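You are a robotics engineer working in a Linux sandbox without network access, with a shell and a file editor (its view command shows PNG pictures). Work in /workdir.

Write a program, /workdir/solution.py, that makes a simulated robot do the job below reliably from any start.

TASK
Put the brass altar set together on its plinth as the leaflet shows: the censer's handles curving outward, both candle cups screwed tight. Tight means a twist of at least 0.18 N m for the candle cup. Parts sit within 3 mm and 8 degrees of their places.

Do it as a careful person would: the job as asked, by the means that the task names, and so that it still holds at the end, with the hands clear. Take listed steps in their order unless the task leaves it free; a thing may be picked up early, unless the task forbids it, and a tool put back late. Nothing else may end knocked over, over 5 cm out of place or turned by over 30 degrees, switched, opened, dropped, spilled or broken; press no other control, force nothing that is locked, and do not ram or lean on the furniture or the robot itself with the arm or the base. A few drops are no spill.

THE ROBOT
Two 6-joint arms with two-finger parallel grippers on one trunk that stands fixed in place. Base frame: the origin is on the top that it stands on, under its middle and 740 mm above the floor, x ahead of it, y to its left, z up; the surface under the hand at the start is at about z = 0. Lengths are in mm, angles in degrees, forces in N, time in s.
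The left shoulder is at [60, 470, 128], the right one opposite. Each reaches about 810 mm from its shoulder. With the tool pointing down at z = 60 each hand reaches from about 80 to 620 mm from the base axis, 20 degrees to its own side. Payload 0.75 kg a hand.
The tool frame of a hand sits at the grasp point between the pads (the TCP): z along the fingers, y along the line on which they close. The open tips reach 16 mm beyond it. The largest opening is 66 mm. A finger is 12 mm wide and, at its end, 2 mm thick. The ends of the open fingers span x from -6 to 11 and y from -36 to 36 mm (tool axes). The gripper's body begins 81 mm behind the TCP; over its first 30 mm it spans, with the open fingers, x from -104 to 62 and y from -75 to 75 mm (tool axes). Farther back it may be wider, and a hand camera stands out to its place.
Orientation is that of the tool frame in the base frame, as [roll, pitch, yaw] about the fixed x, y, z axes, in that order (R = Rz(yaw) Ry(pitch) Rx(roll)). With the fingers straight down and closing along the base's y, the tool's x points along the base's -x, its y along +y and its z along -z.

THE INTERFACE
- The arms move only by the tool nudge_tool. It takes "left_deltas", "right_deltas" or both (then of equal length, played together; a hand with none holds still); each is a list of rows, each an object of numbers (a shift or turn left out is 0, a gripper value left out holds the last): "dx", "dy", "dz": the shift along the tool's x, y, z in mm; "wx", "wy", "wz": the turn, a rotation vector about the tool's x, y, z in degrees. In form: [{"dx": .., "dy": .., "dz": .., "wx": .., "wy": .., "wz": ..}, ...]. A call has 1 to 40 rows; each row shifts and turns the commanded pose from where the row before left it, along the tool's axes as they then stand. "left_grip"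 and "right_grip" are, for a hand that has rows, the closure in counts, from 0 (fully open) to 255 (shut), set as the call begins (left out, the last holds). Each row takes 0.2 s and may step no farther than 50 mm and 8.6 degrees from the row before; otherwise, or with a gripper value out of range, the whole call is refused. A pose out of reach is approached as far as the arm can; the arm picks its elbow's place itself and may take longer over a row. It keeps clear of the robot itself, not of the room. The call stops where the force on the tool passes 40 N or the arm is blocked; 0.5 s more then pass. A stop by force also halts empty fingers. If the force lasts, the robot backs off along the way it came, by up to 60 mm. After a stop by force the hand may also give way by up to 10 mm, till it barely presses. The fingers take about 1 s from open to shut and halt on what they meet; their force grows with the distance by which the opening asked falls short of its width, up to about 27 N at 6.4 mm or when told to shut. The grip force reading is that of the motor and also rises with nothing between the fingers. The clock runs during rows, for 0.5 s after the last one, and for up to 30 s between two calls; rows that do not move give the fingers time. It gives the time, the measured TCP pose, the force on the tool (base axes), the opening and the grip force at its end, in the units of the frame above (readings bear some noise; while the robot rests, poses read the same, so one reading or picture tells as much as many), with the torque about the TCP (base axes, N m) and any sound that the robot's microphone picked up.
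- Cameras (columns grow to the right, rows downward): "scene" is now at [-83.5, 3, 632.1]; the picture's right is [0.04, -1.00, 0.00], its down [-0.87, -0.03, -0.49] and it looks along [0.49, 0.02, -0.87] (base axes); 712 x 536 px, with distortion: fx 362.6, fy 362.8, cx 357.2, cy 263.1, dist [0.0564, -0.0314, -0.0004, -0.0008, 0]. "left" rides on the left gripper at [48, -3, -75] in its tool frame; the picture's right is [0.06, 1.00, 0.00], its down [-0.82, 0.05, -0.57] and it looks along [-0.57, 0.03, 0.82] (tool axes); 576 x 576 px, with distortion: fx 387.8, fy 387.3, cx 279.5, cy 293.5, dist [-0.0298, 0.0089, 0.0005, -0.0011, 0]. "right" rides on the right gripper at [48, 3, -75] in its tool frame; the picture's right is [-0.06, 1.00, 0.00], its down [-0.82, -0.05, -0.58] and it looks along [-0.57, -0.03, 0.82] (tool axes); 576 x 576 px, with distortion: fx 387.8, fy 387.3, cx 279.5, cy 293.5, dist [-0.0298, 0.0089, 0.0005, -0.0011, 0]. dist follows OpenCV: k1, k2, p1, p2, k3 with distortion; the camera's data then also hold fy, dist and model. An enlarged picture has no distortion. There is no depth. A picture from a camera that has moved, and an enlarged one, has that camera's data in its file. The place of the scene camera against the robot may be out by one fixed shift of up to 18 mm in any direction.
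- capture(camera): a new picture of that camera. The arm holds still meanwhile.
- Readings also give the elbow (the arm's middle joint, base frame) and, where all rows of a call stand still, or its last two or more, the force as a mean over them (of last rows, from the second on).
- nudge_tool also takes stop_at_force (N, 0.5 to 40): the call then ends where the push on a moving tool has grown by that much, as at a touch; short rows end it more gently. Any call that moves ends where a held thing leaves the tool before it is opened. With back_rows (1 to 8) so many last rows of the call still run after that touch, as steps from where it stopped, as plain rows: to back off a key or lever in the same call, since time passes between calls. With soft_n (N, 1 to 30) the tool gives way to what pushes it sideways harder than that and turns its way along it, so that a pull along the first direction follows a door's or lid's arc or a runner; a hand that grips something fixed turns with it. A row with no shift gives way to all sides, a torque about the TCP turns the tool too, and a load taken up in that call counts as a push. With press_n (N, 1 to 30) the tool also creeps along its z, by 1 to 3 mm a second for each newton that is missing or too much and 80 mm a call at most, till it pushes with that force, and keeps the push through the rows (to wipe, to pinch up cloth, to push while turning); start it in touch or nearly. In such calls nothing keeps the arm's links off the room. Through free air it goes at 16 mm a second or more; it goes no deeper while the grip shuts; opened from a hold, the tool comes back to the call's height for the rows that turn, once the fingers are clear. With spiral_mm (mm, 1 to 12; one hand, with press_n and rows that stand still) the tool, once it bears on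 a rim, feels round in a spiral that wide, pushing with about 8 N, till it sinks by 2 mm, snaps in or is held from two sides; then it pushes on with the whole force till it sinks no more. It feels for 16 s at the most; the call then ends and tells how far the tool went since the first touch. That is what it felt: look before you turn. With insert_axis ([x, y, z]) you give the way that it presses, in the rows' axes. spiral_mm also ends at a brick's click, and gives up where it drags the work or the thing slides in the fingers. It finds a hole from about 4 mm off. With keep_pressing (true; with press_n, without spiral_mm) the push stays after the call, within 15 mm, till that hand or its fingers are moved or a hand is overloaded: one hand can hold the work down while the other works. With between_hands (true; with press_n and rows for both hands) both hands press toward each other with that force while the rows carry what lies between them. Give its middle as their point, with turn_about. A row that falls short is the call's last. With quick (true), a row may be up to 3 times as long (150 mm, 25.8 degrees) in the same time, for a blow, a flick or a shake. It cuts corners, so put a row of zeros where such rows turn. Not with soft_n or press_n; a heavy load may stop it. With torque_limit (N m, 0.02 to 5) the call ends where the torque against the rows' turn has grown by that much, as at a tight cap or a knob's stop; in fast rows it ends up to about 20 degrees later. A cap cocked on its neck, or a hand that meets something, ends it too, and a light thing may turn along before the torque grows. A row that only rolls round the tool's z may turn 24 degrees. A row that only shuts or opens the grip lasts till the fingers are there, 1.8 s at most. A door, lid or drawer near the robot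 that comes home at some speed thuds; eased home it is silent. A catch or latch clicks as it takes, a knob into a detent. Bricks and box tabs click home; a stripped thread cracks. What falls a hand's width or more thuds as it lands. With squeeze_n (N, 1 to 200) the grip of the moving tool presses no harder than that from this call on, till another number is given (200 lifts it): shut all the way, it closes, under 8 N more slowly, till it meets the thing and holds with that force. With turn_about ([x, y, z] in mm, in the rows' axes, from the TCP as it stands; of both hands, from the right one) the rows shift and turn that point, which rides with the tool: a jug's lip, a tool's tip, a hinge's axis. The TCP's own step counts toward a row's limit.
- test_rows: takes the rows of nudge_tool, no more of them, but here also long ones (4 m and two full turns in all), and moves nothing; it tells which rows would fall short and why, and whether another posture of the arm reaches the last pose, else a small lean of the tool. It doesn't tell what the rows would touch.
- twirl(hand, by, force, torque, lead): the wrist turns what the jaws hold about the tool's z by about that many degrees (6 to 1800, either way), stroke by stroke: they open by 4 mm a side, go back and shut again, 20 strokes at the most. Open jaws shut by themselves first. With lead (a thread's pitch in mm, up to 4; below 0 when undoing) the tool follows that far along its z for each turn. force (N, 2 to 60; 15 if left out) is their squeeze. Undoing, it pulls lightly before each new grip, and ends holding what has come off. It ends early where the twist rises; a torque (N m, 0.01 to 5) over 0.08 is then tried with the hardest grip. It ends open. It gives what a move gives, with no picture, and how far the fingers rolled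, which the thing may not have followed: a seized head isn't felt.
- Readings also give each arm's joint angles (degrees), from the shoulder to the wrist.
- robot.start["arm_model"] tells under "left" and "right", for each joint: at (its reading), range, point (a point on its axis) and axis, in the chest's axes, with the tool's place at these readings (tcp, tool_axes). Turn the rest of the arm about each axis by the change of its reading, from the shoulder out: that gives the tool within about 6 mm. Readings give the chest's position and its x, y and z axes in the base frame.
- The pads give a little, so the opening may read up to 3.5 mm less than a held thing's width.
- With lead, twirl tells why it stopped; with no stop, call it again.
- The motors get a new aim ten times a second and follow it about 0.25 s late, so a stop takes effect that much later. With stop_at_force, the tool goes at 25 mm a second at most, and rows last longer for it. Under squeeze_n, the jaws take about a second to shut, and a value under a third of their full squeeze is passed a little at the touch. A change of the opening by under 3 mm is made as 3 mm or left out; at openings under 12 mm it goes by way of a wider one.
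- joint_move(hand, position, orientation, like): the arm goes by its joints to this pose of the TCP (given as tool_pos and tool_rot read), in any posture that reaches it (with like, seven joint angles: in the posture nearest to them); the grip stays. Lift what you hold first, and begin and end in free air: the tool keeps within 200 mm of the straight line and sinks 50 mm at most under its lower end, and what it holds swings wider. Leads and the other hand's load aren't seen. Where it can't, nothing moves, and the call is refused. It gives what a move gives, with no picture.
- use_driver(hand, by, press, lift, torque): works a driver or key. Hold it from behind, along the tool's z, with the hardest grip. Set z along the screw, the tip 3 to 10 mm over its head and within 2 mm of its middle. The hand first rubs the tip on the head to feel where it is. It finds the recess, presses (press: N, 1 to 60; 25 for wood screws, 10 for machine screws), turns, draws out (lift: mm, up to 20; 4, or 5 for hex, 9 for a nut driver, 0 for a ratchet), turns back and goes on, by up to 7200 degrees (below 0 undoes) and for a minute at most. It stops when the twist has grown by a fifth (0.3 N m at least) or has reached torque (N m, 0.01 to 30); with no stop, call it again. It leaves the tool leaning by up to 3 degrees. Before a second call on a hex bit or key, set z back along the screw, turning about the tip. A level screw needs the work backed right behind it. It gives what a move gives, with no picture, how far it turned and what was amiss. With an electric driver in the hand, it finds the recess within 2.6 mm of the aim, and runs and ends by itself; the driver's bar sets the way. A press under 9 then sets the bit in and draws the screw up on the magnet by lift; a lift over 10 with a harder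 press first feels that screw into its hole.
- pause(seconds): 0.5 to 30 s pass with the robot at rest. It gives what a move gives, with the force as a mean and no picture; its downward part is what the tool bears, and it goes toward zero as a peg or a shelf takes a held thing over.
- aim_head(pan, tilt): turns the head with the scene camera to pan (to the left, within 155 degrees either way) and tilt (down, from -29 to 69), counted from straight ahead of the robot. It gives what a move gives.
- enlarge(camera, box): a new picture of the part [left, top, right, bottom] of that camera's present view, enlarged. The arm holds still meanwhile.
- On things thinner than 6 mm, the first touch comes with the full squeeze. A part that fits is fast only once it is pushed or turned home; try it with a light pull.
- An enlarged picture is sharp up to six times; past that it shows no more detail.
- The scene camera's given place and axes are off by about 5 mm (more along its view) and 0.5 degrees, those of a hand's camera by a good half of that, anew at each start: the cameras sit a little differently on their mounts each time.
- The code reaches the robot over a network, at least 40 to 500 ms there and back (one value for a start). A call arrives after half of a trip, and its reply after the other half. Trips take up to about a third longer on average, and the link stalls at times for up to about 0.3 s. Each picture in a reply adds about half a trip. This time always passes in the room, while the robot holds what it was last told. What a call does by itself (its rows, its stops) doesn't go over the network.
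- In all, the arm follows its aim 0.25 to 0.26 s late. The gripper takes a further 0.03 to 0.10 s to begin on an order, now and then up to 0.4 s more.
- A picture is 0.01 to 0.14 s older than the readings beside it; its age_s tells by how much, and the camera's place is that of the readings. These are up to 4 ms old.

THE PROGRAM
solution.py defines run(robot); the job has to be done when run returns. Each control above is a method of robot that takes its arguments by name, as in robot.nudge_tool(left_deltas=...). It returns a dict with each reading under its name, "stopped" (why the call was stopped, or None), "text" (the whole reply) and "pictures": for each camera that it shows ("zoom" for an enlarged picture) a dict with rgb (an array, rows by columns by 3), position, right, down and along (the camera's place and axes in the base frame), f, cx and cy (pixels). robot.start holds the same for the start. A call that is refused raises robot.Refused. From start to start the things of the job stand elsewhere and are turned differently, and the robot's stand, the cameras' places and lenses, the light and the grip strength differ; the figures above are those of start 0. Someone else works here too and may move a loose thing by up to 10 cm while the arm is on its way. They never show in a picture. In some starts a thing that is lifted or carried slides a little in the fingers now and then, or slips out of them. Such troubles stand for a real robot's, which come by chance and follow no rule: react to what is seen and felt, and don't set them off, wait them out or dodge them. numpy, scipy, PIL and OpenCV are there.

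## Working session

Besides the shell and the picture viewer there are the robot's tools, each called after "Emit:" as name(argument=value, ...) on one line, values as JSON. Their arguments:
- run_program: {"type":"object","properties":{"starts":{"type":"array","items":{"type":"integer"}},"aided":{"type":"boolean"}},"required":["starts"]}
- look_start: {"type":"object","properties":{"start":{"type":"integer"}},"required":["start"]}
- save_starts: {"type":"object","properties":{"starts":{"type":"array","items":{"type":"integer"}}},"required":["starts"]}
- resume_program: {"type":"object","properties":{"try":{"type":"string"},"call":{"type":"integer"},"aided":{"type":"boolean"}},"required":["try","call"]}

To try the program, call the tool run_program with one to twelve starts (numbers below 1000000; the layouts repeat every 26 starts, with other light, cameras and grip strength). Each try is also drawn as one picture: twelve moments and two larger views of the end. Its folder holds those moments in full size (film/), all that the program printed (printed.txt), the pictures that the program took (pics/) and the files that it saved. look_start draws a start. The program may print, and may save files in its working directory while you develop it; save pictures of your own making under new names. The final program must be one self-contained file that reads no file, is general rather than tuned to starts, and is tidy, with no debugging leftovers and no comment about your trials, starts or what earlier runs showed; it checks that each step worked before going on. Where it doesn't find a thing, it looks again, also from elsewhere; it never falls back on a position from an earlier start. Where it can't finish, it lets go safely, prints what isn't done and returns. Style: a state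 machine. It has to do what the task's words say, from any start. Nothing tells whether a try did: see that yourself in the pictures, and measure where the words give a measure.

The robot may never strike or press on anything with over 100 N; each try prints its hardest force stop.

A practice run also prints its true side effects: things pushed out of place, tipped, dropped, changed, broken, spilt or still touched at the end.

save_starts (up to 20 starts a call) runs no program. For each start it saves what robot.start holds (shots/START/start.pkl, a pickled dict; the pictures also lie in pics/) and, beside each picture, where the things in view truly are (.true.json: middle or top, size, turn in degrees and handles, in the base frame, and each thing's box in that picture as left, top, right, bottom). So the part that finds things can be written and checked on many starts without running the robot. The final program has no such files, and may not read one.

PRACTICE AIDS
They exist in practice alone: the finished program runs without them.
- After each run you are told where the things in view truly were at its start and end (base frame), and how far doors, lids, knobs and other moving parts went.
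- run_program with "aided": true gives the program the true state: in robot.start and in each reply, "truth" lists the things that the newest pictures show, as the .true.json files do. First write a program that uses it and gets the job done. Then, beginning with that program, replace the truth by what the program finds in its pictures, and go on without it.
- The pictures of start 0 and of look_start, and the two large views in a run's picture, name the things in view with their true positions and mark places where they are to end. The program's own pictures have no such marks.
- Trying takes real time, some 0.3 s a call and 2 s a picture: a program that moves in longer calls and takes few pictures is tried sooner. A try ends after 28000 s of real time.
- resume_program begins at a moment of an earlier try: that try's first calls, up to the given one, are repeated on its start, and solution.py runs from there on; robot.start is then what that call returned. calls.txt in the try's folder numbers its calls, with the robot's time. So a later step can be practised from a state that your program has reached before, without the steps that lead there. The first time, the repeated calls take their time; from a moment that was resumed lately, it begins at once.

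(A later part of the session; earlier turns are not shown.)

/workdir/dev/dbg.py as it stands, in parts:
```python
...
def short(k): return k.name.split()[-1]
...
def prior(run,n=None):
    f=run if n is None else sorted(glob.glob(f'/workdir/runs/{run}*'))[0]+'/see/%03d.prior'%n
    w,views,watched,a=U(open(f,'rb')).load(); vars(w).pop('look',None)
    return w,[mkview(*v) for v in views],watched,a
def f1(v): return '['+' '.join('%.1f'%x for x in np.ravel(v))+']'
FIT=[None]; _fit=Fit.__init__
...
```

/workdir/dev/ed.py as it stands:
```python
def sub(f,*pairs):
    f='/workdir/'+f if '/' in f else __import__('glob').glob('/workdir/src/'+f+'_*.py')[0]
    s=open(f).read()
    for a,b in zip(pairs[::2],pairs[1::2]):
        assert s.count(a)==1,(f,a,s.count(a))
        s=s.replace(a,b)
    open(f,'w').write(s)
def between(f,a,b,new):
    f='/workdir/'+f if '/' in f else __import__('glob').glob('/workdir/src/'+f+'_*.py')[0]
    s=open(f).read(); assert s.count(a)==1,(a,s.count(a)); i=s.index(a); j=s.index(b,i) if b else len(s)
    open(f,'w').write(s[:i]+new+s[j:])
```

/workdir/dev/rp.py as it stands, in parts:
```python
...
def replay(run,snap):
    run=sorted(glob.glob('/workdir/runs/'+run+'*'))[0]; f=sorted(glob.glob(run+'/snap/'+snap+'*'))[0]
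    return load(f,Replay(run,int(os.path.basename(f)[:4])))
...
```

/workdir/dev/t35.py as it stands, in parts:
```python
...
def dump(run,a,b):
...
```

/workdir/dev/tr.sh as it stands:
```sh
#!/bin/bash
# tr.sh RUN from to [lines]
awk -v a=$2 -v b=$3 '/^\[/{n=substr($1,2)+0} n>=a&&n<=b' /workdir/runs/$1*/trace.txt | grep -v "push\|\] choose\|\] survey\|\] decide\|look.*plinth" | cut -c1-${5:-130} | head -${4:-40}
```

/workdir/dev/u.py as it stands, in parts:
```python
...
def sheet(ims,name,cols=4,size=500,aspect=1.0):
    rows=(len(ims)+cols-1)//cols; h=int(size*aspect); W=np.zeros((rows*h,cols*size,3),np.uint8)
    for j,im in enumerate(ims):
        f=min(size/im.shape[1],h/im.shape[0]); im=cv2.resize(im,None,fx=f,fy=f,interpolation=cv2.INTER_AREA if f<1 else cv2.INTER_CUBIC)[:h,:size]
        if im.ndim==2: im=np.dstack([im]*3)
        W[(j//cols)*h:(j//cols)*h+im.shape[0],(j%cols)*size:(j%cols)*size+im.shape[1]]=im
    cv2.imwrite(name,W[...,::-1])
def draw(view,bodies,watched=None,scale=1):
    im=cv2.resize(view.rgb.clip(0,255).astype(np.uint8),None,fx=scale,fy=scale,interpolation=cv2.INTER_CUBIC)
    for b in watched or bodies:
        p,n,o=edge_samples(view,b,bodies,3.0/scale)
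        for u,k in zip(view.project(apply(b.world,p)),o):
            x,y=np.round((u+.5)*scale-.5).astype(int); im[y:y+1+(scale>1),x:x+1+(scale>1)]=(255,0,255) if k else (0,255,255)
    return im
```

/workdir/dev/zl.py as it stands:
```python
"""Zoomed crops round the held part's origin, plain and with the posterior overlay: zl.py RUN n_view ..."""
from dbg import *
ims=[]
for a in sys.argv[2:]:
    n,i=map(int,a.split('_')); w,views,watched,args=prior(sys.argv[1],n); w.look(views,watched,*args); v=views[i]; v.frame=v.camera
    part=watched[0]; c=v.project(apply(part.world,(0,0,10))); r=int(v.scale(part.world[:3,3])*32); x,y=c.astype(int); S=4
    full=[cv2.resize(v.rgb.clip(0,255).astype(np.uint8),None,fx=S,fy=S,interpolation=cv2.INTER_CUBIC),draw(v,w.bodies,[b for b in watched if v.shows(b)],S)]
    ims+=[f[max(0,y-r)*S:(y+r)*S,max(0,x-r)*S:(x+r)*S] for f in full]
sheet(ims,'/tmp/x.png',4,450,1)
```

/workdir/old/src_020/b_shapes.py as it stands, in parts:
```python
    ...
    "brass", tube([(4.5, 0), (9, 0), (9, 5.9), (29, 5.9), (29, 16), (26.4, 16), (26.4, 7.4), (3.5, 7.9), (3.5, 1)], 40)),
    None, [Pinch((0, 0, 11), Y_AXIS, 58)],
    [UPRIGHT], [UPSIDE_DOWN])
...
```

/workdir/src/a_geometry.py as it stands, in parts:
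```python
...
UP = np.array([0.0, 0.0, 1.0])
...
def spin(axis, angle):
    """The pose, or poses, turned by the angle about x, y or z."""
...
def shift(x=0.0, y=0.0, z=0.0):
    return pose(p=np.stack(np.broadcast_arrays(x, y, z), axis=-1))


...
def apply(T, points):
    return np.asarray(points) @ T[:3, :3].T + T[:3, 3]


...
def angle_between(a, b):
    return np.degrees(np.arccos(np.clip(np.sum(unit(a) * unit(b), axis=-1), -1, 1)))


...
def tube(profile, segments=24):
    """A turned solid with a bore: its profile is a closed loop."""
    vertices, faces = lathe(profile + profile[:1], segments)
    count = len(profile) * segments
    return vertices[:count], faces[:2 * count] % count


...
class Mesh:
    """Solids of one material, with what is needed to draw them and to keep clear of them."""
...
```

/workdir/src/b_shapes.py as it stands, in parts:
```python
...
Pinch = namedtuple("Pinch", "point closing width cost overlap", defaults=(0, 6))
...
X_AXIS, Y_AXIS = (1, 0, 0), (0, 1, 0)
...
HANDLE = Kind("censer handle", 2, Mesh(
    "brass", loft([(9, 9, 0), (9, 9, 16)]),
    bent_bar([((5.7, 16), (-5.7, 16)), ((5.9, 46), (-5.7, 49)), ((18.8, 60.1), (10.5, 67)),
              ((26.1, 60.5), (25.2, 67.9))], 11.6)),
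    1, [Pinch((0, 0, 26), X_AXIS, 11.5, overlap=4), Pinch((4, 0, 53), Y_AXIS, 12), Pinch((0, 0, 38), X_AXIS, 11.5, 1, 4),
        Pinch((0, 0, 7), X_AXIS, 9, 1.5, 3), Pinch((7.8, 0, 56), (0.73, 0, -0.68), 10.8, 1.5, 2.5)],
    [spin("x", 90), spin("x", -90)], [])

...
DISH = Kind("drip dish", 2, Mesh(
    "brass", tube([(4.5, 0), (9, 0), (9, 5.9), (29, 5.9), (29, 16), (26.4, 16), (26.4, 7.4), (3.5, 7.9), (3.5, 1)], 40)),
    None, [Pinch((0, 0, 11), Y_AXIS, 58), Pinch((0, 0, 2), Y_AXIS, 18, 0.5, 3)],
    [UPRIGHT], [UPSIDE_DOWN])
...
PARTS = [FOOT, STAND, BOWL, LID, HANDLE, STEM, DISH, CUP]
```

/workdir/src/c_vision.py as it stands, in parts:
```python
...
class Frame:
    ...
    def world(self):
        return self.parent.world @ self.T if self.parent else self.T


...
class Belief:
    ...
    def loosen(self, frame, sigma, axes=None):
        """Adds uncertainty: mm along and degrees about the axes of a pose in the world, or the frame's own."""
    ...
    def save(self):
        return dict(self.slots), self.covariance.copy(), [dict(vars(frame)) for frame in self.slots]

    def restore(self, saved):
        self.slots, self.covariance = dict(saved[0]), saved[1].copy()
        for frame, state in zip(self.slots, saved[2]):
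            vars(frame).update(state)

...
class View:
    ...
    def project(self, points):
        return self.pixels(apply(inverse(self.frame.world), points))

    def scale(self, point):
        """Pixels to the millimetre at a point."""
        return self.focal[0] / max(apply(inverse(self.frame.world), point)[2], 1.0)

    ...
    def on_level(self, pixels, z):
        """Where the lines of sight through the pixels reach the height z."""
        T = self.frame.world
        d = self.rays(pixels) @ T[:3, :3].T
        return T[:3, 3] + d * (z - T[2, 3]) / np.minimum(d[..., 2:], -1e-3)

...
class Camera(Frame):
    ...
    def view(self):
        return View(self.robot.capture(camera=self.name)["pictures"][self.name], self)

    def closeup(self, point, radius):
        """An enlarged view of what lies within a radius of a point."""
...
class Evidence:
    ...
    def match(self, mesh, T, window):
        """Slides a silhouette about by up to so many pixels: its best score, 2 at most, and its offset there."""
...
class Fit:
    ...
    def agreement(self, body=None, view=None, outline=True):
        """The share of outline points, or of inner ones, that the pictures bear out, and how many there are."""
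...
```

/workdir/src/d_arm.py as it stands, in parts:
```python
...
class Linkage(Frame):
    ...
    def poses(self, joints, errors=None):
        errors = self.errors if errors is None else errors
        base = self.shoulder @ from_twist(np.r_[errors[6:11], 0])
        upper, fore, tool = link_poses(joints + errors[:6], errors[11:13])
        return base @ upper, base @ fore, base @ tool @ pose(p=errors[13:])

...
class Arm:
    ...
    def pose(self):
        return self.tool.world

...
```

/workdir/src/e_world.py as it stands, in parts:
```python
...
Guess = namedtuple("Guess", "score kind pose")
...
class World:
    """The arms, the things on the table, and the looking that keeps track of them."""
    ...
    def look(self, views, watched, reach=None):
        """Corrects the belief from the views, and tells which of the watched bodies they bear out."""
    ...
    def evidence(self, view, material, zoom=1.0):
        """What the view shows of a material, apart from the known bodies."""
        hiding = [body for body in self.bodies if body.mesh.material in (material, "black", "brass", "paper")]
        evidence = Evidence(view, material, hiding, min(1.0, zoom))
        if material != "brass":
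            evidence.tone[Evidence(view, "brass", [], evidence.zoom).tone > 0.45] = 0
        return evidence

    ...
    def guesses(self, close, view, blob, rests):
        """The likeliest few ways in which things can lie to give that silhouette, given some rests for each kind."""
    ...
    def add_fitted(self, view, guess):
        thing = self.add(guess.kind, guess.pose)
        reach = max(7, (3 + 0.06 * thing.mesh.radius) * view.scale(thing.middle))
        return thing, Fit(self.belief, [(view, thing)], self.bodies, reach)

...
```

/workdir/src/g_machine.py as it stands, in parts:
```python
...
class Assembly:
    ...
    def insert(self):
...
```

View /tmp/x.png

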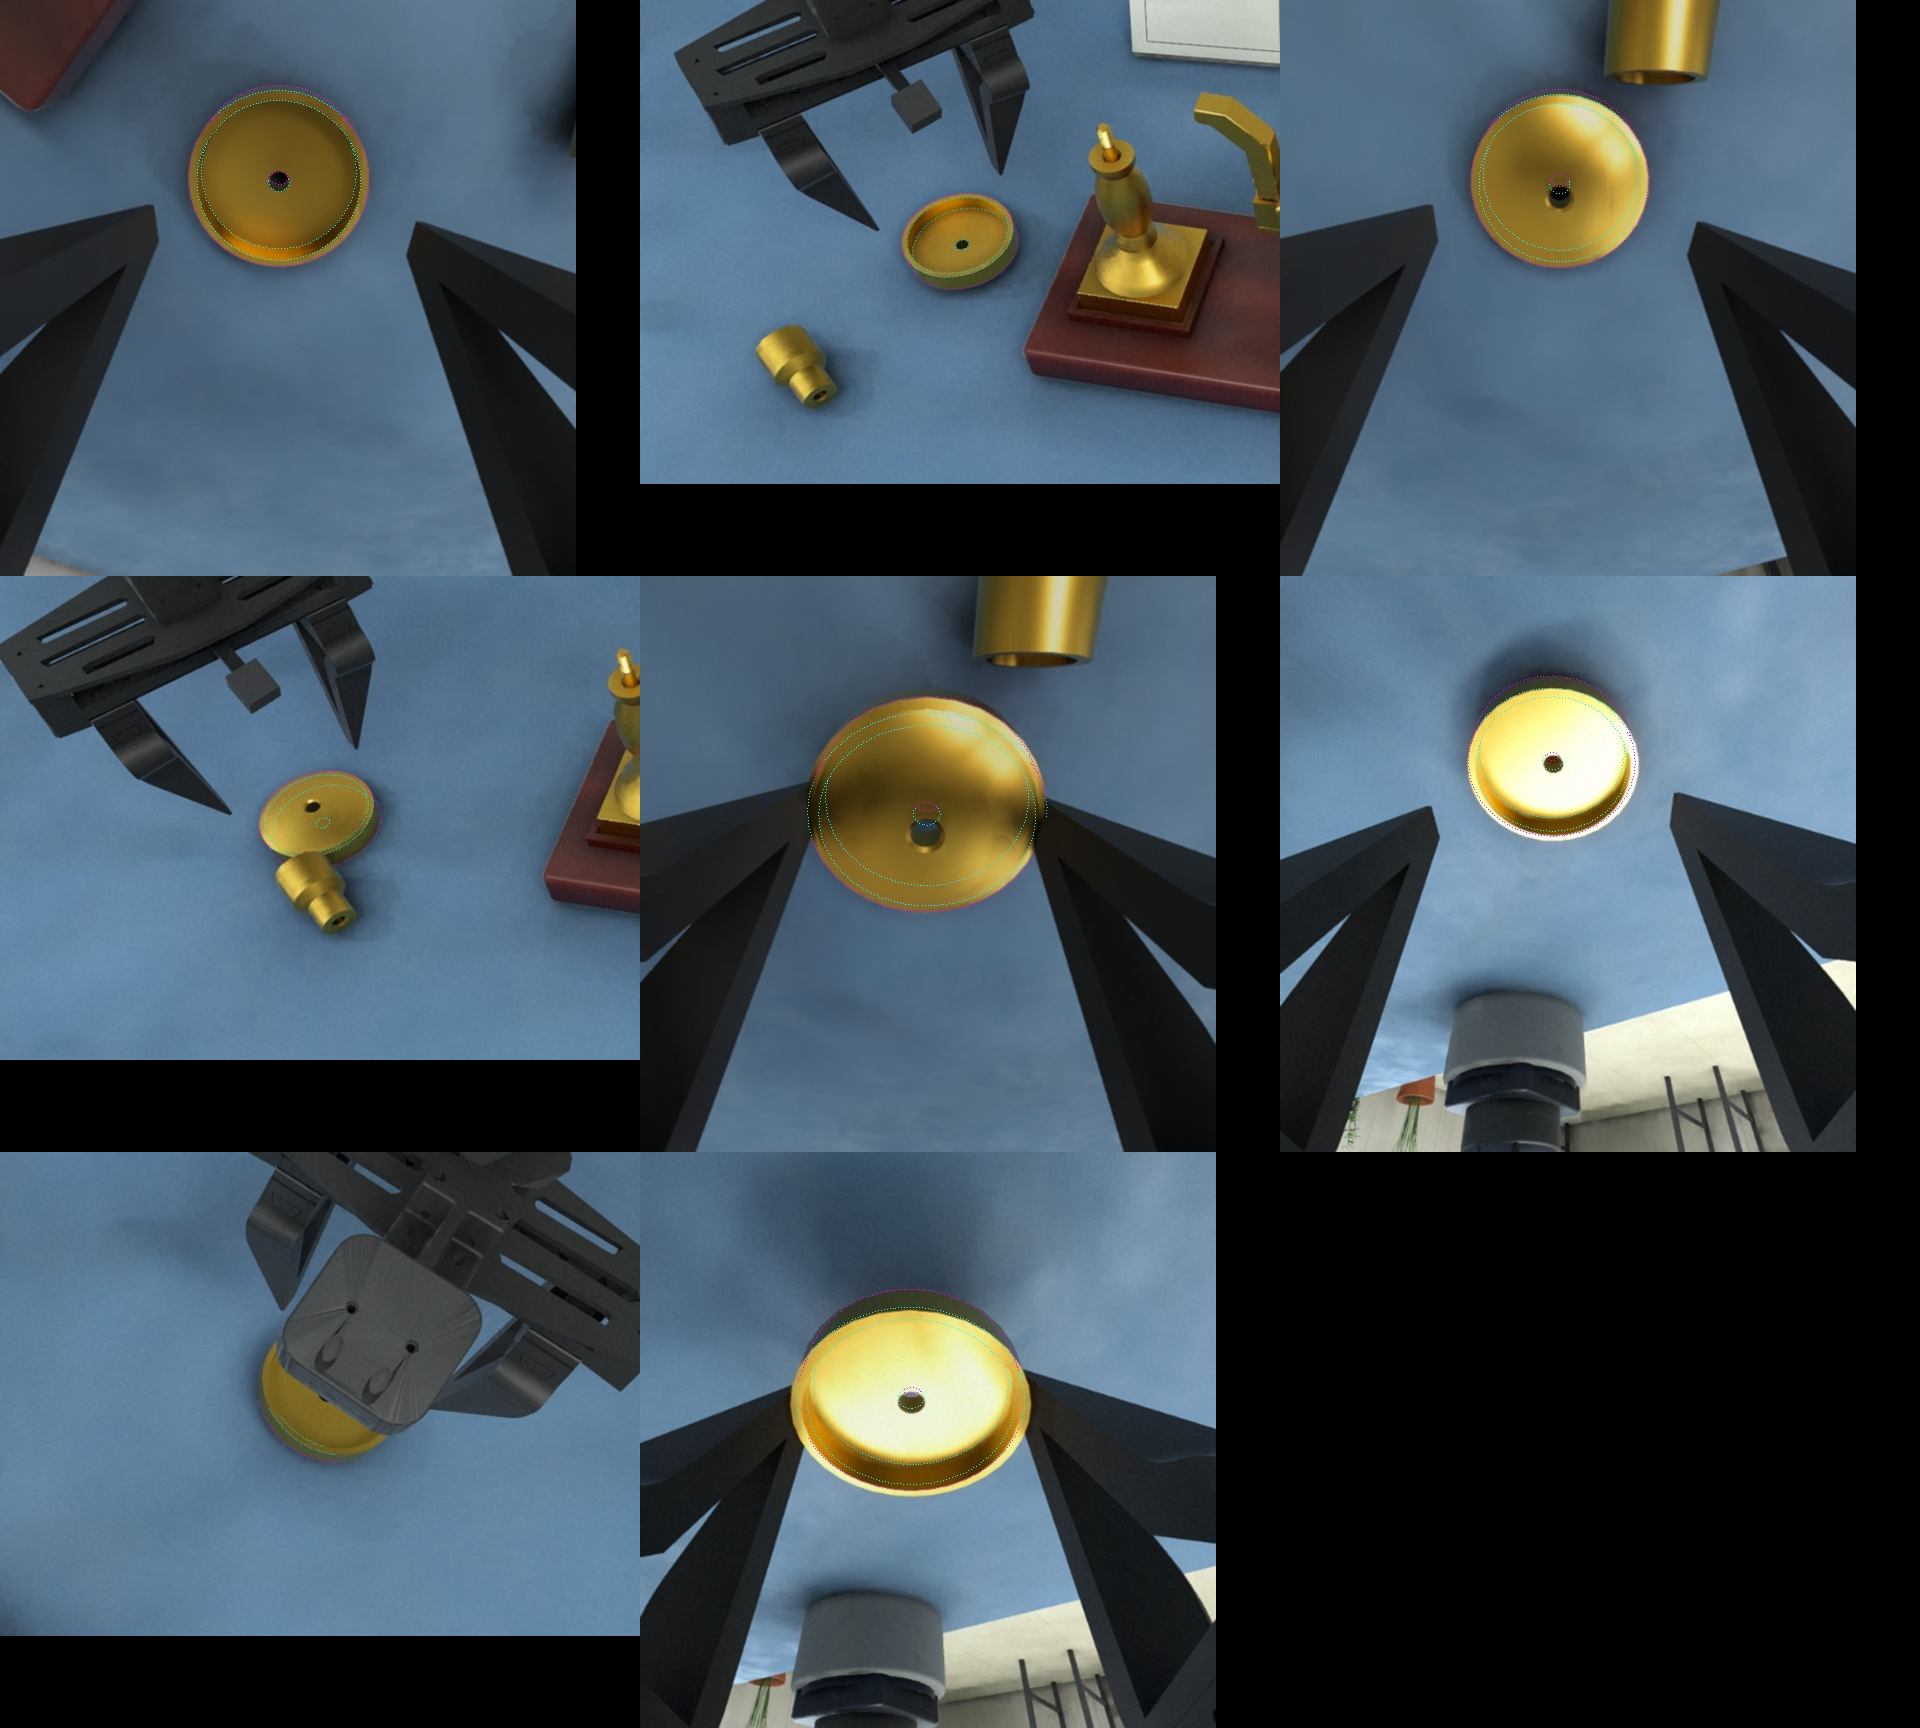

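```bash
cd /workdir/dev && dev=1; ./tr.sh 023*15 926 1060 60 | cut -c1-120; ./tr.sh 023*21 0 3000 500 | grep -n "dish" | head -40 | cut -c1-120
```

```text
[926 2000s 1673r] carry seat:r7 first dish
[928 2010s 1680r] align 
      offset [-0.6 -0.6 33.9 0.0 2.4 0.0]
      offset [-0.2 -0.4 26.1 0.4 0.2 0.0]
[939 2024s 1697r] insert 
      offset [0.1 -0.1 0.0 -0.1 -0.2 -0.0]
[949 2034s 1716r] release 
      offset [0.0 -0.2 0.1 -0.3 0.0 -0.0]
   forget dish [365.1 441.3 3.8]
[954 2042s 1728r] search 
   found dish q0.88 [364.8 441.2 4.2] tilt 0
[961 2060s 1740r] reach take:l0 seat:l0 second dish
   look 134 s3.4 dish:69/94 
[966 2072s 1747r] grasp 
      shut 55.7 of 58 force 30.2
   look 135 s2.3 dish:73 
[976 2088s 1755r] carry seat:l6 second dish
[978 2096s 1760r] align 
      offset [0.6 -1.6 29.6 -0.2 -5.4 -0.0]
      offset [-0.7 1.6 24.9 -0.4 -0.6 -0.0]
[987 2106s 1773r] insert 
      offset [0.6 -0.6 -0.7 -0.1 0.4 -0.0]
[996 2116s 1785r] release 
      offset [-0.0 -0.5 -13.9 -0.3 -0.2 0.0]
   forget dish [386.0 254.6 108.6]
   found nothing at [463.9 320.1 20.0] n83
   found nothing at [485.4 283.4 20.0] n79
[1007 2136s 1804r] search 
   found nothing at [467.5 330.7 20.0] n240
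   found nothing at [489.4 295.5 20.0] n223
   found nothing at [464.4 320.7 20.0] n84
   found nothing at [485.2 283.0 20.0] n83
[1015 2149s 1818r] search 
   found nothing at [468.4 323.4 20.0] n110
   found nothing at [489.1 285.9 20.0] n104
   found nothing at [465.3 320.9 20.0] n85
   found nothing at [483.6 281.9 20.0] n76
[1023 2161s 1832r] search 
   found nothing at [470.2 304.1 20.0] n188
   found nothing at [465.2 320.9 20.0] n87
   found nothing at [484.6 282.5 20.0] n80
[1030 2171s 1844r] search 
   found dish q0.70 [386.2 253.8 107.8] tilt 4
[1039 2198s 1859r] reach take:l4 seat:l0 second dish
   look 145 s5.3 dish:71/72 
[1045 2214s 1868r] grasp 
      shut 57.3 of 58 force 29.9
   look 146 s2.5 dish:75 
[1055 2230s 1878r] carry seat:l1 second dish
[1058 2245s 1887r] align 
      offset [-1.6 0.5 31.4 -1.8 0.5 -0.0]
      offset [1.4 -0.4 24.8 -0.2 0.5 -0.0]
12:   found dish q0.95 [194.7 203.5 8.1] tilt 0
13:   found dish q0.95 [268.8 -234.3 8.1] tilt 0
261:[776 1316s 1176r] reach take:l0 seat:l0 second dish
262:   look 110 s1.4 dish:84/93 
265:   look 111 s0.2 dish:81 
266:[796 1351s 1196r] carry seat:l0 second dish
267:Trouble in 'carry': DROP dish
269:   forget dish [339.0 200.2 126.1]
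270:   found dish q0.92 [356.1 239.6 7.9] tilt 1
271:[806 1371s 1209r] reach take:l1 seat:l0 second dish
272:   look 113 s9.3 dish:70/92 
275:   look 114 s0.8 dish:80 
276:[820 1394s 1222r] carry seat:l0 second dish
283:   forget dish [470.5 206.9 108.4]
285:[849 1434s 1264r] reach take:r20 seat:r20 first dish
286:   look 119 s2.6 dish:100/95 
289:   look 120 s0.3 dish:97 
290:[864 1458s 1279r] carry seat:r20 first dish
370:Not done: second dish, first cup, second cup
```

```bash
cd /workdir/dev && grep -n "look 13[0-9]\|look 129" ../runs/023_start15/trace.txt | cut -c1-100; python zl.py 023*15 130_2 130_1 137_2 137_1 138_2 139_2 2>&1 | tail -3
```

```text
606:   look 129 s5.0 dish:76/93/63 plinth:72/86/- foot:85/75/- stand:0/-/- bowl:100/53/- lid:88/87/4
608:   look 130 s2.5 dish:73/96/61 plinth:78/85/- foot:92/67/- stand:0/-/- bowl:100/52/- lid:85/89/4
618:   look 131 s2.4 dish:70/93/4 plinth:78/90/- foot:89/67/- stand:-/-/- bowl:100/57/- lid:88/84/48
621:   look 132 s3.4 dish:82/94/25 plinth:63/94/- foot:81/74/- stand:66/-/- bowl:100/56/- lid:84/88/
628:   look 133 s1.9 plinth:65 bowl:94 lid:100 handle:91 handle:100 dish:86 NOT foot foot stand stem
631:   look 134 s3.4 dish:69/94 
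639:   look 135 s2.3 dish:73 
643:   look 136 s6.4 dish:78/98/69 plinth:100/71/- foot:68/87/- stand:-/100/- bowl:-/100/47 lid:-/95
645:   look 137 s3.2 dish:72/96/67 plinth:100/66/- foot:75/86/85 stand:-/84/- bowl:-/100/25 lid:-/95
654:   look 138 s3.6 dish:83/96/65 plinth:100/78/93 foot:77/89/61 stand:-/91/- bowl:-/100/52 lid:-/9
657:   look 139 s6.7 dish:82/93/80 plinth:100/77/100 foot:33/81/80 stand:-/84/- bowl:-/97/48 lid:-/9
```

View /tmp/x.png

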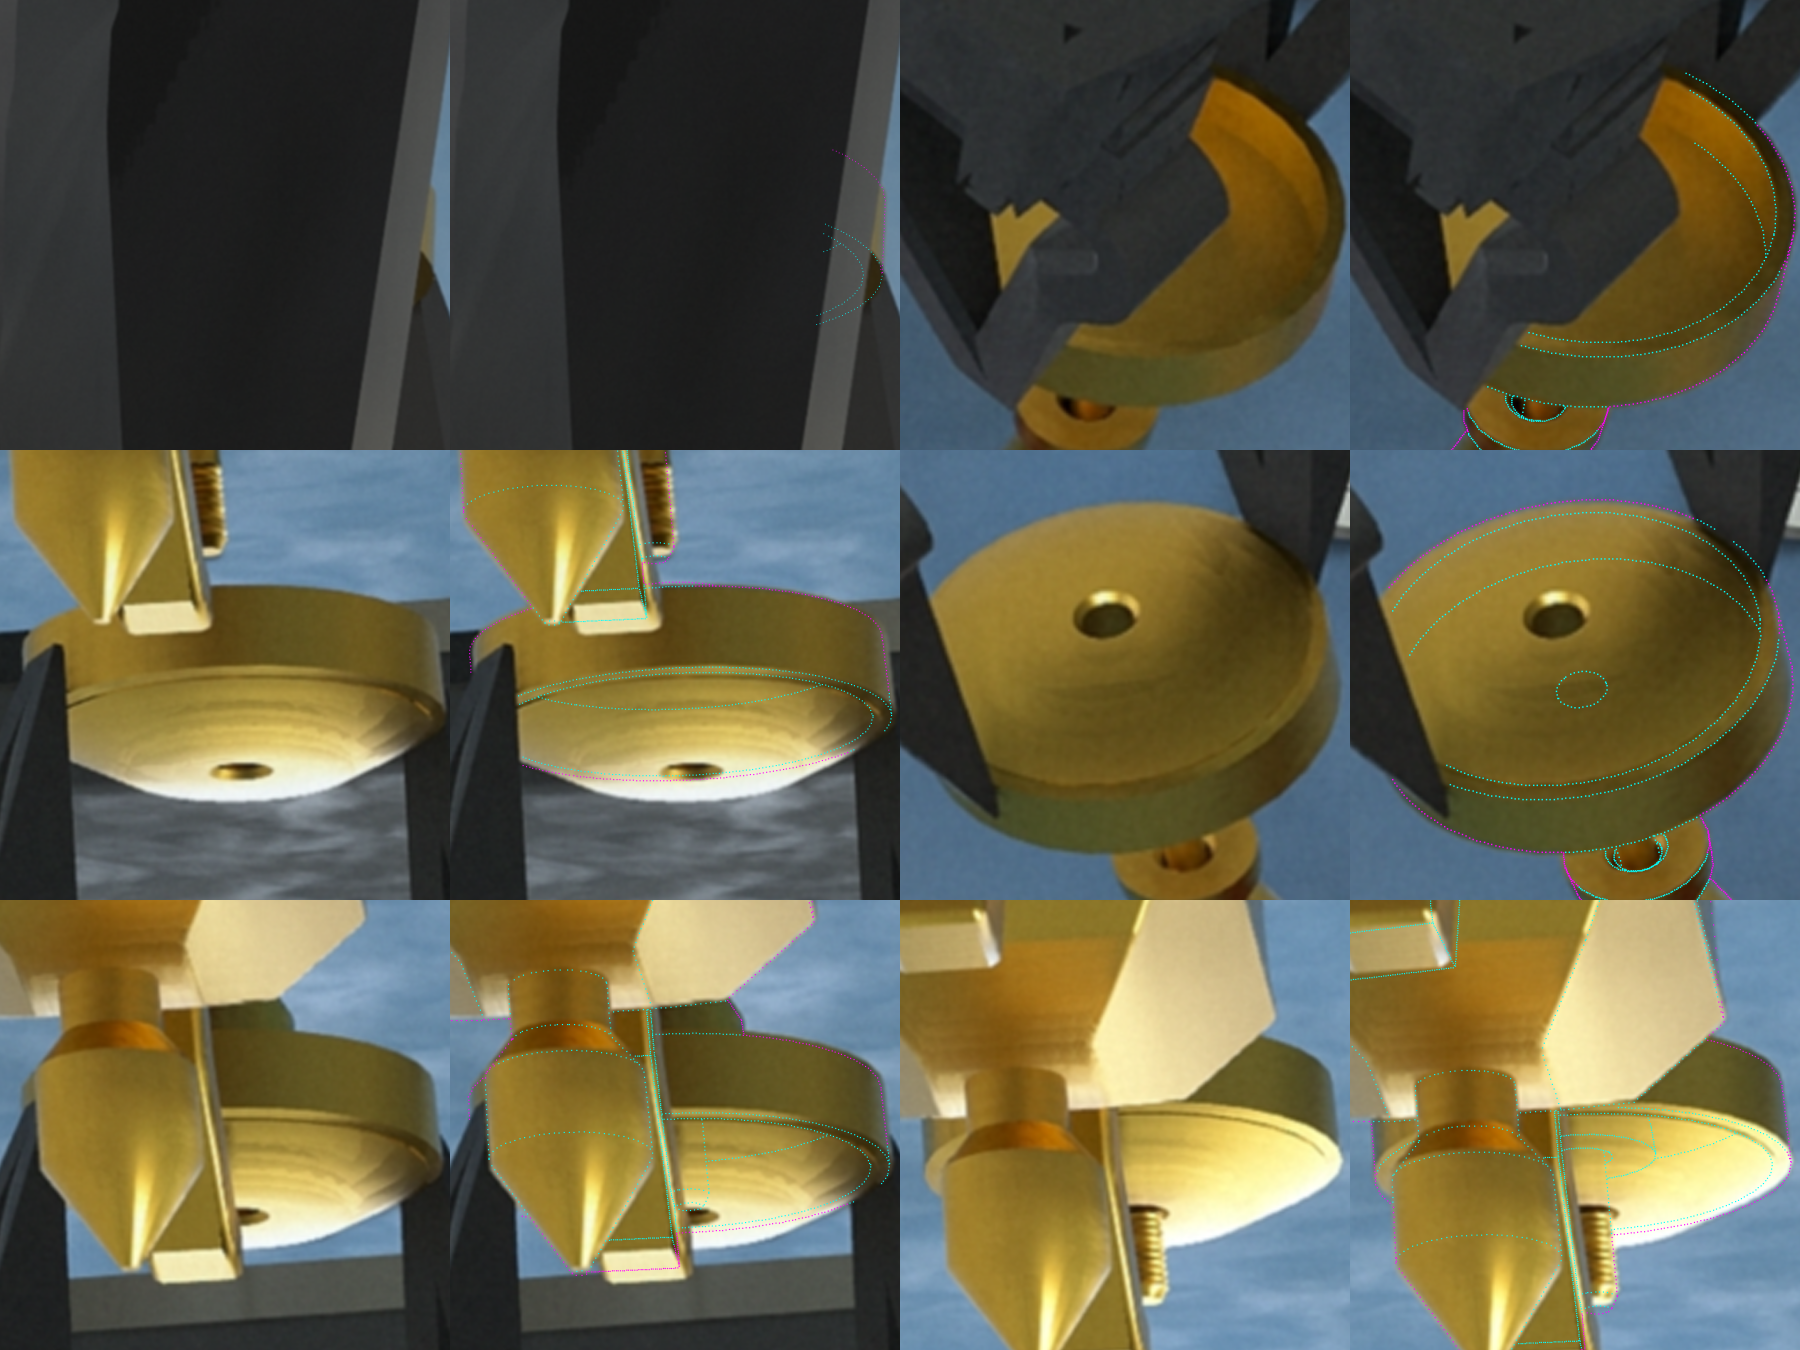

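```bash
cd /workdir/dev && cat > t70.py <<'EOF'
from dbg import *
def dish(r0,r1,z1): return Mesh("brass", tube([(4.5,0),(r0,0),(r1,z1),(29,5.9),(29,16),(26.4,16),(26.4,7.4),(3.5,7.9),(3.5,1)],40))
FLIP=shift(z=21.9)@spin('y',180)
ims=[]
for r0,r1 in itertools.product((10,12,14,16),(26.4,)):
    m=dish(r0,r1,5.85); res=[]
    for run,n in (('023*15',137),('023*15',136),('023*15',139),('023*21',115),('023*21',116)):
        w,views,watched,args=prior(run,n); p=watched[0]; p.mesh=m; p.T=p.T@FLIP
        if n==139: p.T=shift(z=-14)@p.T
        w.belief.loosen(p,(1,1,1,2,2,2))
        w.look(views,watched,*args); f=FIT[0]
        res.append('/'.join('%d,%d'%(100*f.agreement(p,v)[0],100*f.agreement(p,v,False)[0]) for v in views))
        if n==137:
            v=views[2]; v.frame=v.camera; c=v.project(apply(p.world,(0,0,8))); r=int(v.scale(p.world[:3,3])*32); x,y=c.astype(int); S=4
            ims.append(draw(v,w.bodies,[p],S)[max(0,y-r)*S:(y+r)*S,max(0,x-r)*S:(x+r)*S])
    print(r0,r1,res)
sheet(ims,'/tmp/x.png',4,450,1)
EOF
python t70.py
```

```text
10 26.4 ['81,95/96,93/59,93', '89,96/96,100/62,71', '78,92/92,98/78,93', '87,98/98,92/51,86', '87,97/100,90/58,74']
12 26.4 ['81,95/96,95/57,90', '90,96/96,100/62,70', '79,92/93,98/73,85', '87,97/98,91/53,83', '87,97/100,90/60,76']
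14 26.4 ['81,95/96,94/61,91', '89,96/96,100/65,76', '77,91/92,98/78,89', '87,98/96,94/50,85', '84,96/100,90/77,79']
16 26.4 ['80,53/96,60/61,70', '90,56/96,60/62,68', '79,51/94,53/93,61', '87,65/100,55/71,64', '86,63/97,58/90,66']
```

View /tmp/x.png

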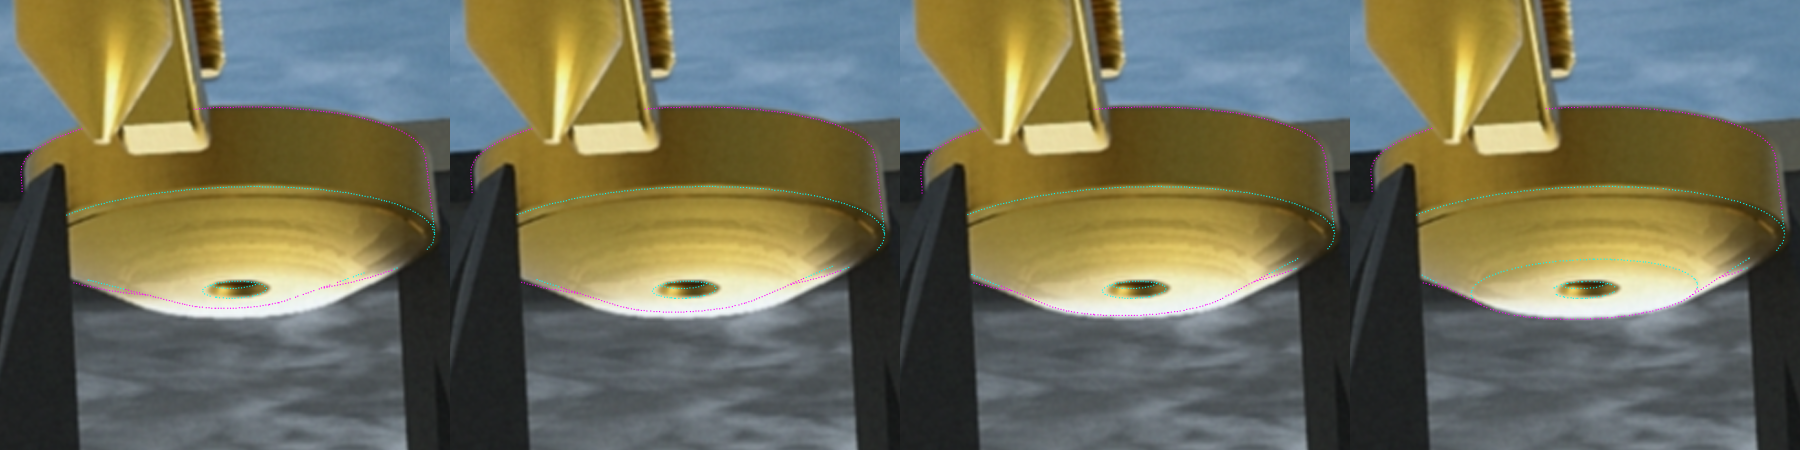

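```bash
cd /workdir/dev && cat > /tmp/e.py <<'EOF'
import sys; sys.path.insert(0,'/workdir/dev')
from ed import *
sub('b','''tube([(4.5, 0), (9, 0), (9, 5.9), (29, 5.9), (29, 16)''','''tube([(4.5, 0), (16, 0), (29, 5.9), (29, 16)''',
'''    None, [Pinch((0, 0, 11), Y_AXIS, 58), Pinch((0, 0, 2), Y_AXIS, 18, 0.5, 3)],''','''    None, [Pinch((0, 0, 11), Y_AXIS, 58)],''')
EOF
python /tmp/e.py; cat t37.py; time python t37.py dish; cat > t71.py <<'EOF'
"""For recorded surveys: outline / inner / colour of the best guess of each (kind, rest)."""
from rp import *
import io,contextlib
out=[]
def identify(s,view,blob,kinds):
    if kinds is not PARTS: return _id(s,view,blob,kinds)
    points=view.on_level(blob,20); extent=np.linalg.norm(points-points.mean(0),axis=1).max()
    rb=view.camera.robot; i0=rb.i
    close=view.camera.closeup(points.mean(0),extent+50); rb.i=i0
    t=_id(s,view,blob,kinds)
    if t is None: return t
    s.things.remove(t); rows=[]
    for nm,rests in [('S%d'%i,[r]) for i,r in enumerate(t.kind.steady)]+[('F%d'%i,[r]) for i,r in enumerate(t.kind.fallen)]:
        REC.clear(); gs=s.guesses(close,view,blob,{t.kind:rests})
        if REC: rows.append((nm,)+max(REC,key=lambda r:.5*r[0]+.25*r[3]))
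    s.things.append(t)
    out.append((RUN,short(t.kind),t.middle,rows)); return t
_id=World.identify; World.identify=identify
REC=[]
def refine(self,view,guess):
    saved=self.belief.save()
    ev=self.evidence(view,guess.kind.mesh.material,1.5/view.scale(guess.pose[:3,3]))
    thing,fit=self.add_fitted(view,guess); c=ev.match(thing.mesh,thing.world,0)[0]
    REC.append((fit.agreement()[0],*fit.agreement(outline=False),c,apply(thing.world,thing.mesh.vertices)[:,2].min()))
    g=Guess(0.5*fit.agreement()[0]+.25*c,guess.kind,thing.world); self.things.remove(thing); self.belief.restore(saved); return g
World.refine=refine
for RUN,snap in [a.split(':') for a in sys.argv[2:]]:
    A,state=replay(RUN,snap)
    with contextlib.redirect_stdout(io.StringIO()):
        try: getattr(A,state)()
        except SystemExit as e: pass
pickle.dump(out,open(sys.argv[1],'wb'))
for r,k,m,rows in out: print(r,k,f1(m),' '.join('%s:%d,%d(%d),%.2f,z%.0f'%(n,100*o,100*i,c,col,z) for n,o,i,c,col,z in rows))
EOF
time python t71.py /tmp/a.pkl 023*15:0907_survey 023*21:$(ls ../runs/023_start21/snap | grep '^080.*survey'|head -1) 023*15:$(ls ../runs/023_start15/snap | grep survey | head -1)
```

```text
"""Offline: routes for parts that have fallen."""
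from t22 import *
rng=np.random.default_rng(0)
for kind in [k for k in PARTS if not sys.argv[1:] or k.name.split()[-1] in sys.argv[1:]]:
  for i,rest in enumerate(kind.fallen):
    out=[]
    for n in (0,7,9,13):
        w=true_world(n)
        for name,p in PLACES.items():
            if PARTS.index(p.kind)<PARTS.index(kind):
                part=w.loose(p.kind)[0]; w.attach(part,w.bearer(name),w.seat(name),[.3]*6); w.seated[name]=part
        part=w.loose(kind)[0]
        for _ in range(200):
            part.T=shift(rng.uniform(150,450),rng.uniform(-330,380))@spin('z',rng.uniform(0,360))@rest
            if not any(overlap(part,o) for o in w.things if o is not part): break
        t=time.time(); R=Route(w,[part],w.open_places(kind)); out.append(f"{R.cost:.0f} {time.time()-t:.0f}s "+' '.join(m.action[0]+show(m)[5:] for m in R.moves))
    print(kind.name,i,'tilt %.0f'%angle_between(rest[:3,2],UP),' | '.join(out),flush=True)
drip dish 0 tilt 180 inf 3s  | inf 3s  | inf 3s  | inf 2s 
023*15 dish [364.8 440.9 4.2] S0:91,35(120),1.68,z-4 F0:91,97(42),1.68,z1
023*21 dish [356.2 239.6 7.9] S0:90,43(150),1.86,z-0 F0:93,98(53),1.88,z1
023*15 bowl [212.9 4.9 36.0] S0:78,80(402),1.66,z-0 F0:48,27(305),1.31,z9 F1:38,40(227),1.22,z-5 F2:40,31(161),1.22,z-9
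023*15 stand [335.5 -158.9 18.9] S0:100,95(264),1.86,z-0 F0:69,100(25),1.79,z-23 F1:24,15(126),1.16,z-9 F2:69,10(65),1.32,z-16
023*15 dish [176.6 -153.5 8.1] S0:92,100(177),1.88,z-0 F0:82,67(59),1.83,z7
023*15 foot [198.7 159.6 54.4] S0:98,77(248),1.73,z-0 F0:27,19(77),1.11,z-4 F1:41,31(54),1.15,z-14
023*15 lid [661.7 410.5 30.2] S0:92,95(145),1.87,z-0 F0:54,22(194),1.42,z12 F1:35,10(95),1.04,z-12
023*15 foot [367.6 -384.0 54.5] S0:98,72(184),1.84,z-0 F0:83,24(33),1.75,z-3 F1:58,3(28),1.55,z-26
023*15 dish [416.3 367.0 8.0] S0:93,100(130),1.90,z-0 F0:94,59(49),1.90,z6
023*15 stem [201.5 271.0 28.0] S0:98,95(64),1.68,z-0 F0:34,7(51),1.39,z11
023*15 cup [321.4 417.8 12.9] S0:90,89(46),1.82,z0 S1:48,15(60),1.60,z-0 F0:47,6(48),1.34,z1 F1:73,36(55),1.79,z4
023*15 handle [485.4 -297.9 5.8] S0:91,93(47),1.79,z-0 S1:59,66(56),1.15,z-0
023*15 cup [341.5 -229.4 12.9] S0:98,90(20),1.78,z0 S1:13,30(62),0.98,z-0 F0:27,41(63),1.01,z-5 F1:100,85(21),1.75,z4
023*15 stem [585.1 -167.3 28.0] S0:100,93(44),1.78,z-0 F0:92,12(41),1.80,z1
023*15 handle [518.6 131.4 5.8] S0:82,87(39),1.76,z-0 S1:56,47(42),1.16,z-0
real	0m12.502s
user	0m15.190s
sys	0m0.231s

real	0m12.290s
user	0m20.629s
sys	0m0.128s
```

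```bash
cd /workdir/dev && cat t22.py | head -40; cat > /tmp/t.py <<'EOF'
import sys; sys.path.insert(0,'/workdir/dev')
from dbg import *
g=DISH.grasps
print(len(g.poses), sorted(set(np.round(angle_between(g.poses[:,:3,2],-UP)).astype(int))))
h=DISH.handovers
print(None if h is None else len(h.gives))
if h: print(sorted(set((int(round(angle_between(g.poses[a,:3,2],-UP))),int(round(angle_between(g.poses[b,:3,2],-UP)))) for a,b in zip(h.gives,h.takes))))
EOF
python /tmp/t.py
```

```text
from t20 import *
from f_planner import *
LEAF=pickle.load(open('/workdir/dev/leaflets.pkl','rb')); PERCH={}
def true_world(n):
    s,truth=shot(n); r=Fake.__new__(Fake); r.start=s; w=World(r)
    for a in w.arms:
        a.linkage.turn(a.solve(home_of(a))); a.links[1].T,a.links[2].T,_=a.linkage.poses(a.joints)
    for o in truth:
        T=truth_pose(o)
        if 'leaf' in o['name']: continue
        if 'handle' in o['name'] and 'cens' in o['name'] and n in PERCH and o['centre'][2]>7: T=PERCH[n]
        w.things.append(Thing(BY[o['name']],T))
    L=[o for o in truth if 'leaf' in o['name']]
    w.things.append(Thing(LEAFLET,shift(L[0]['centre'][0]+15,L[0]['centre'][1]+5)@spin('z',L[0]['yaw']+180) if L else shift(-5)@LEAF[n]))
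    return w
def show(m): return f"{m.action[:4]}:{m.arm.side[0]}{angle_between(m.tool_pose[:3,2],-UP):.0f}"
if __name__=='__main__':
  for n in map(int,sys.argv[1:]):
    w=true_world(n); out=[]
    for _ in range(4):
        t=time.time(); M=rescue(w)
        if not M: break
        out.append(f"RESCUE {M[0].subject.kind.name[-4:]} {time.time()-t:.0f}s "+' '.join(map(show,M))); M[0].subject.T=M[-1].part_pose
    while len(w.seated)<13:
        kind=[p.kind for nm,p in PLACES.items() if nm not in w.seated][0]
        places=[nm for nm,p in PLACES.items() if nm not in w.seated and p.kind is kind]
        t=time.time(); R=Route(w,w.loose(kind),places)
        if R.cost>(3 if kind is not HANDLE else 0): out.append(f"{kind.name[-4:]} {R.cost:.1f} {time.time()-t:.0f}s "+' '.join(map(show,R.moves)))
        part,name=(R.moves[0].subject,R.moves[-1].subject) if R.moves else (w.loose(kind)[0],places[0])
        w.attach(part,w.bearer(name),w.seat(name),[.3]*6); w.seated[name]=part
    print(n,' | '.join(out))
72 [np.int64(0), np.int64(10), np.int64(20), np.int64(30), np.int64(40), np.int64(50), np.int64(60), np.int64(70), np.int64(80), np.int64(90), np.int64(100), np.int64(110), np.int64(120), np.int64(130), np.int64(140), np.int64(150), np.int64(160), np.int64(170), np.int64(180)]
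472
[(100, 0), (100, 20), (110, 10), (110, 30), (120, 0), (120, 20), (130, 10), (130, 30), (140, 0), (140, 20), (150, 10), (150, 30), (160, 0), (160, 20), (170, 10), (170, 30), (180, 0), (180, 20)]
```

```bash
cd /workdir/dev && cat > /tmp/e.py <<'EOF'
import sys; sys.path.insert(0,'/workdir/dev')
from ed import *
sub('b','''    None, [Pinch((0, 0, 11), Y_AXIS, 58)],''','''    None, [Pinch((0, 0, 11), Y_AXIS, 58), Pinch((0, 0, 9), Y_AXIS, 58, 0.5, 4.5)],''',
'''    [spin("x", 90), spin("x", -90)], [])''','''    [spin("x", 90), spin("x", -90)], [spin("y", -90), spin("y", 70.4)])''')
EOF
python /tmp/e.py; time python t37.py dish handle; python - <<'EOF'
import sys; sys.path.insert(0,'/workdir/dev')
from dbg import *
for T in HANDLE.fallen: 
    v=apply(T,HANDLE.mesh.vertices); print(np.round(v[v[:,2]<1.5][:,[0,2]],1).tolist(), v[:,2].max())
EOF
```

```text
censer handle 0 tilt 90 4 0s tr40 sr50 | 4 1s tl20 sl70 | 4 1s tr30 sr60 | 4 1s tl20 sl70
censer handle 1 tilt 70 4 0s tl30 sl40 | 2 0s tl40 sl30 | 4 1s tr0 sr0 tl40 sl30 | 7 2s tl22 sl20 tl40 sl30
drip dish 0 tilt 180 7 12s tr10 or107 rl60 sl10 | 7 10s tr10 or107 rl60 sl10 | 7 6s tl10 ol107 rr42 sr30 | 7 8s tl10 ol107 rr42 sr30
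[[34.0, 1.2], [34.0, 1.2], [18.0, 1.2], [18.0, 1.2], [18.0, 0.0], [18.0, 0.0], [-15.0, 0.0], [-15.0, 0.0]] 31.800000000000004
[[-33.9, 0.1], [-33.9, 0.1], [30.3, 0.0], [30.3, 0.0]] 26.09973394650811
real	0m42.998s
user	0m48.461s
sys	0m1.032s
```

```bash
cd /workdir/dev && cat > t72.py <<'EOF'
"""Inner/outline agreement in the looks of 'reach'."""
from dbg import *
import re,collections
res=collections.defaultdict(list)
for run in sorted(glob.glob('/workdir/runs/02[03]*'))+sorted(glob.glob('/workdir/runs/019*')):
    if not os.path.exists(run+'/trace.txt'): continue
    st=None
    for l in open(run+'/trace.txt'):
        if l.startswith('['): st=l.split()[3]
        m=re.match(r'   look (\d+) ',l)
        if m and st=='reach':
            try: w,views,watched,a=prior(run+'/see/%03d.prior'%int(m[1]))
            except Exception as e: continue
            p=watched[0]; p.mesh=p.kind.mesh
            ok=w.look(views,watched,*a); f=FIT[0]
            if ok: res[short(p.kind)].append((f.agreement(p,None,False)[0],f.agreement(p,views[0],False)[0],f.agreement(p)[0],os.path.basename(run),m[1]))
for k,v in res.items():
    v.sort(); print(k,len(v),'median %.2f'%np.median([x[0] for x in v]),' '.join('%d/%d/%d:%s_%s:%s'%(100*x[0],100*x[1],100*x[2],x[3][1:3],x[3][9:],x[4]) for x in v[:6]))
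EOF
time python t72.py
```

```text
foot 43 median 0.69 39/27/63:20_61:21 48/31/74:20_61:19 48/49/78:19_42:12 50/33/65:19_44:13 51/31/72:19_44:12 55/33/81:20_61:18
stand 24 median 0.92 66/52/70:20_64:23 67/48/79:23_17:34 68/46/80:23_17:36 77/57/72:23_21:24 88/84/83:19_46:24 88/88/99:23_19:27
bowl 25 median 0.74 61/61/100:20_62:30 67/59/84:20_58:30 67/60/74:23_21:33 69/56/99:20_64:35 69/56/99:20_64:34 69/54/96:23_21:30
lid 22 median 0.86 76/65/77:19_42:37 77/74/74:23_21:41 82/79/83:20_66:35 82/72/89:20_64:40 83/84/93:20_60:39 84/84/85:20_62:37
handle 61 median 0.90 18/14/64:23_15:89 21/21/61:23_15:97 30/38/54:23_15:90 41/41/51:23_15:86 55/25/76:20_58:57 56/47/96:19_42:73
stem 38 median 0.95 15/10/58:23_15:112 18/13/55:23_15:116 80/78/94:23_19:86 82/71/94:20_64:67 85/90/93:23_15:118 87/84/93:20_61:62
dish 37 median 0.94 29/24/76:23_15:134 30/26/75:23_15:145 30/21/78:23_21:113 51/49/64:23_15:127 62/33/75:19_44:97 68/59/54:20_59:82
cup 36 median 0.94 80/80/96:20_58:92 85/85/94:20_66:119 86/86/93:19_46:88 87/98/100:19_42:110 88/88/91:20_61:92 88/87/97:20_60:110
real	0m58.722s
user	1m55.304s
sys	0m0.399s
```

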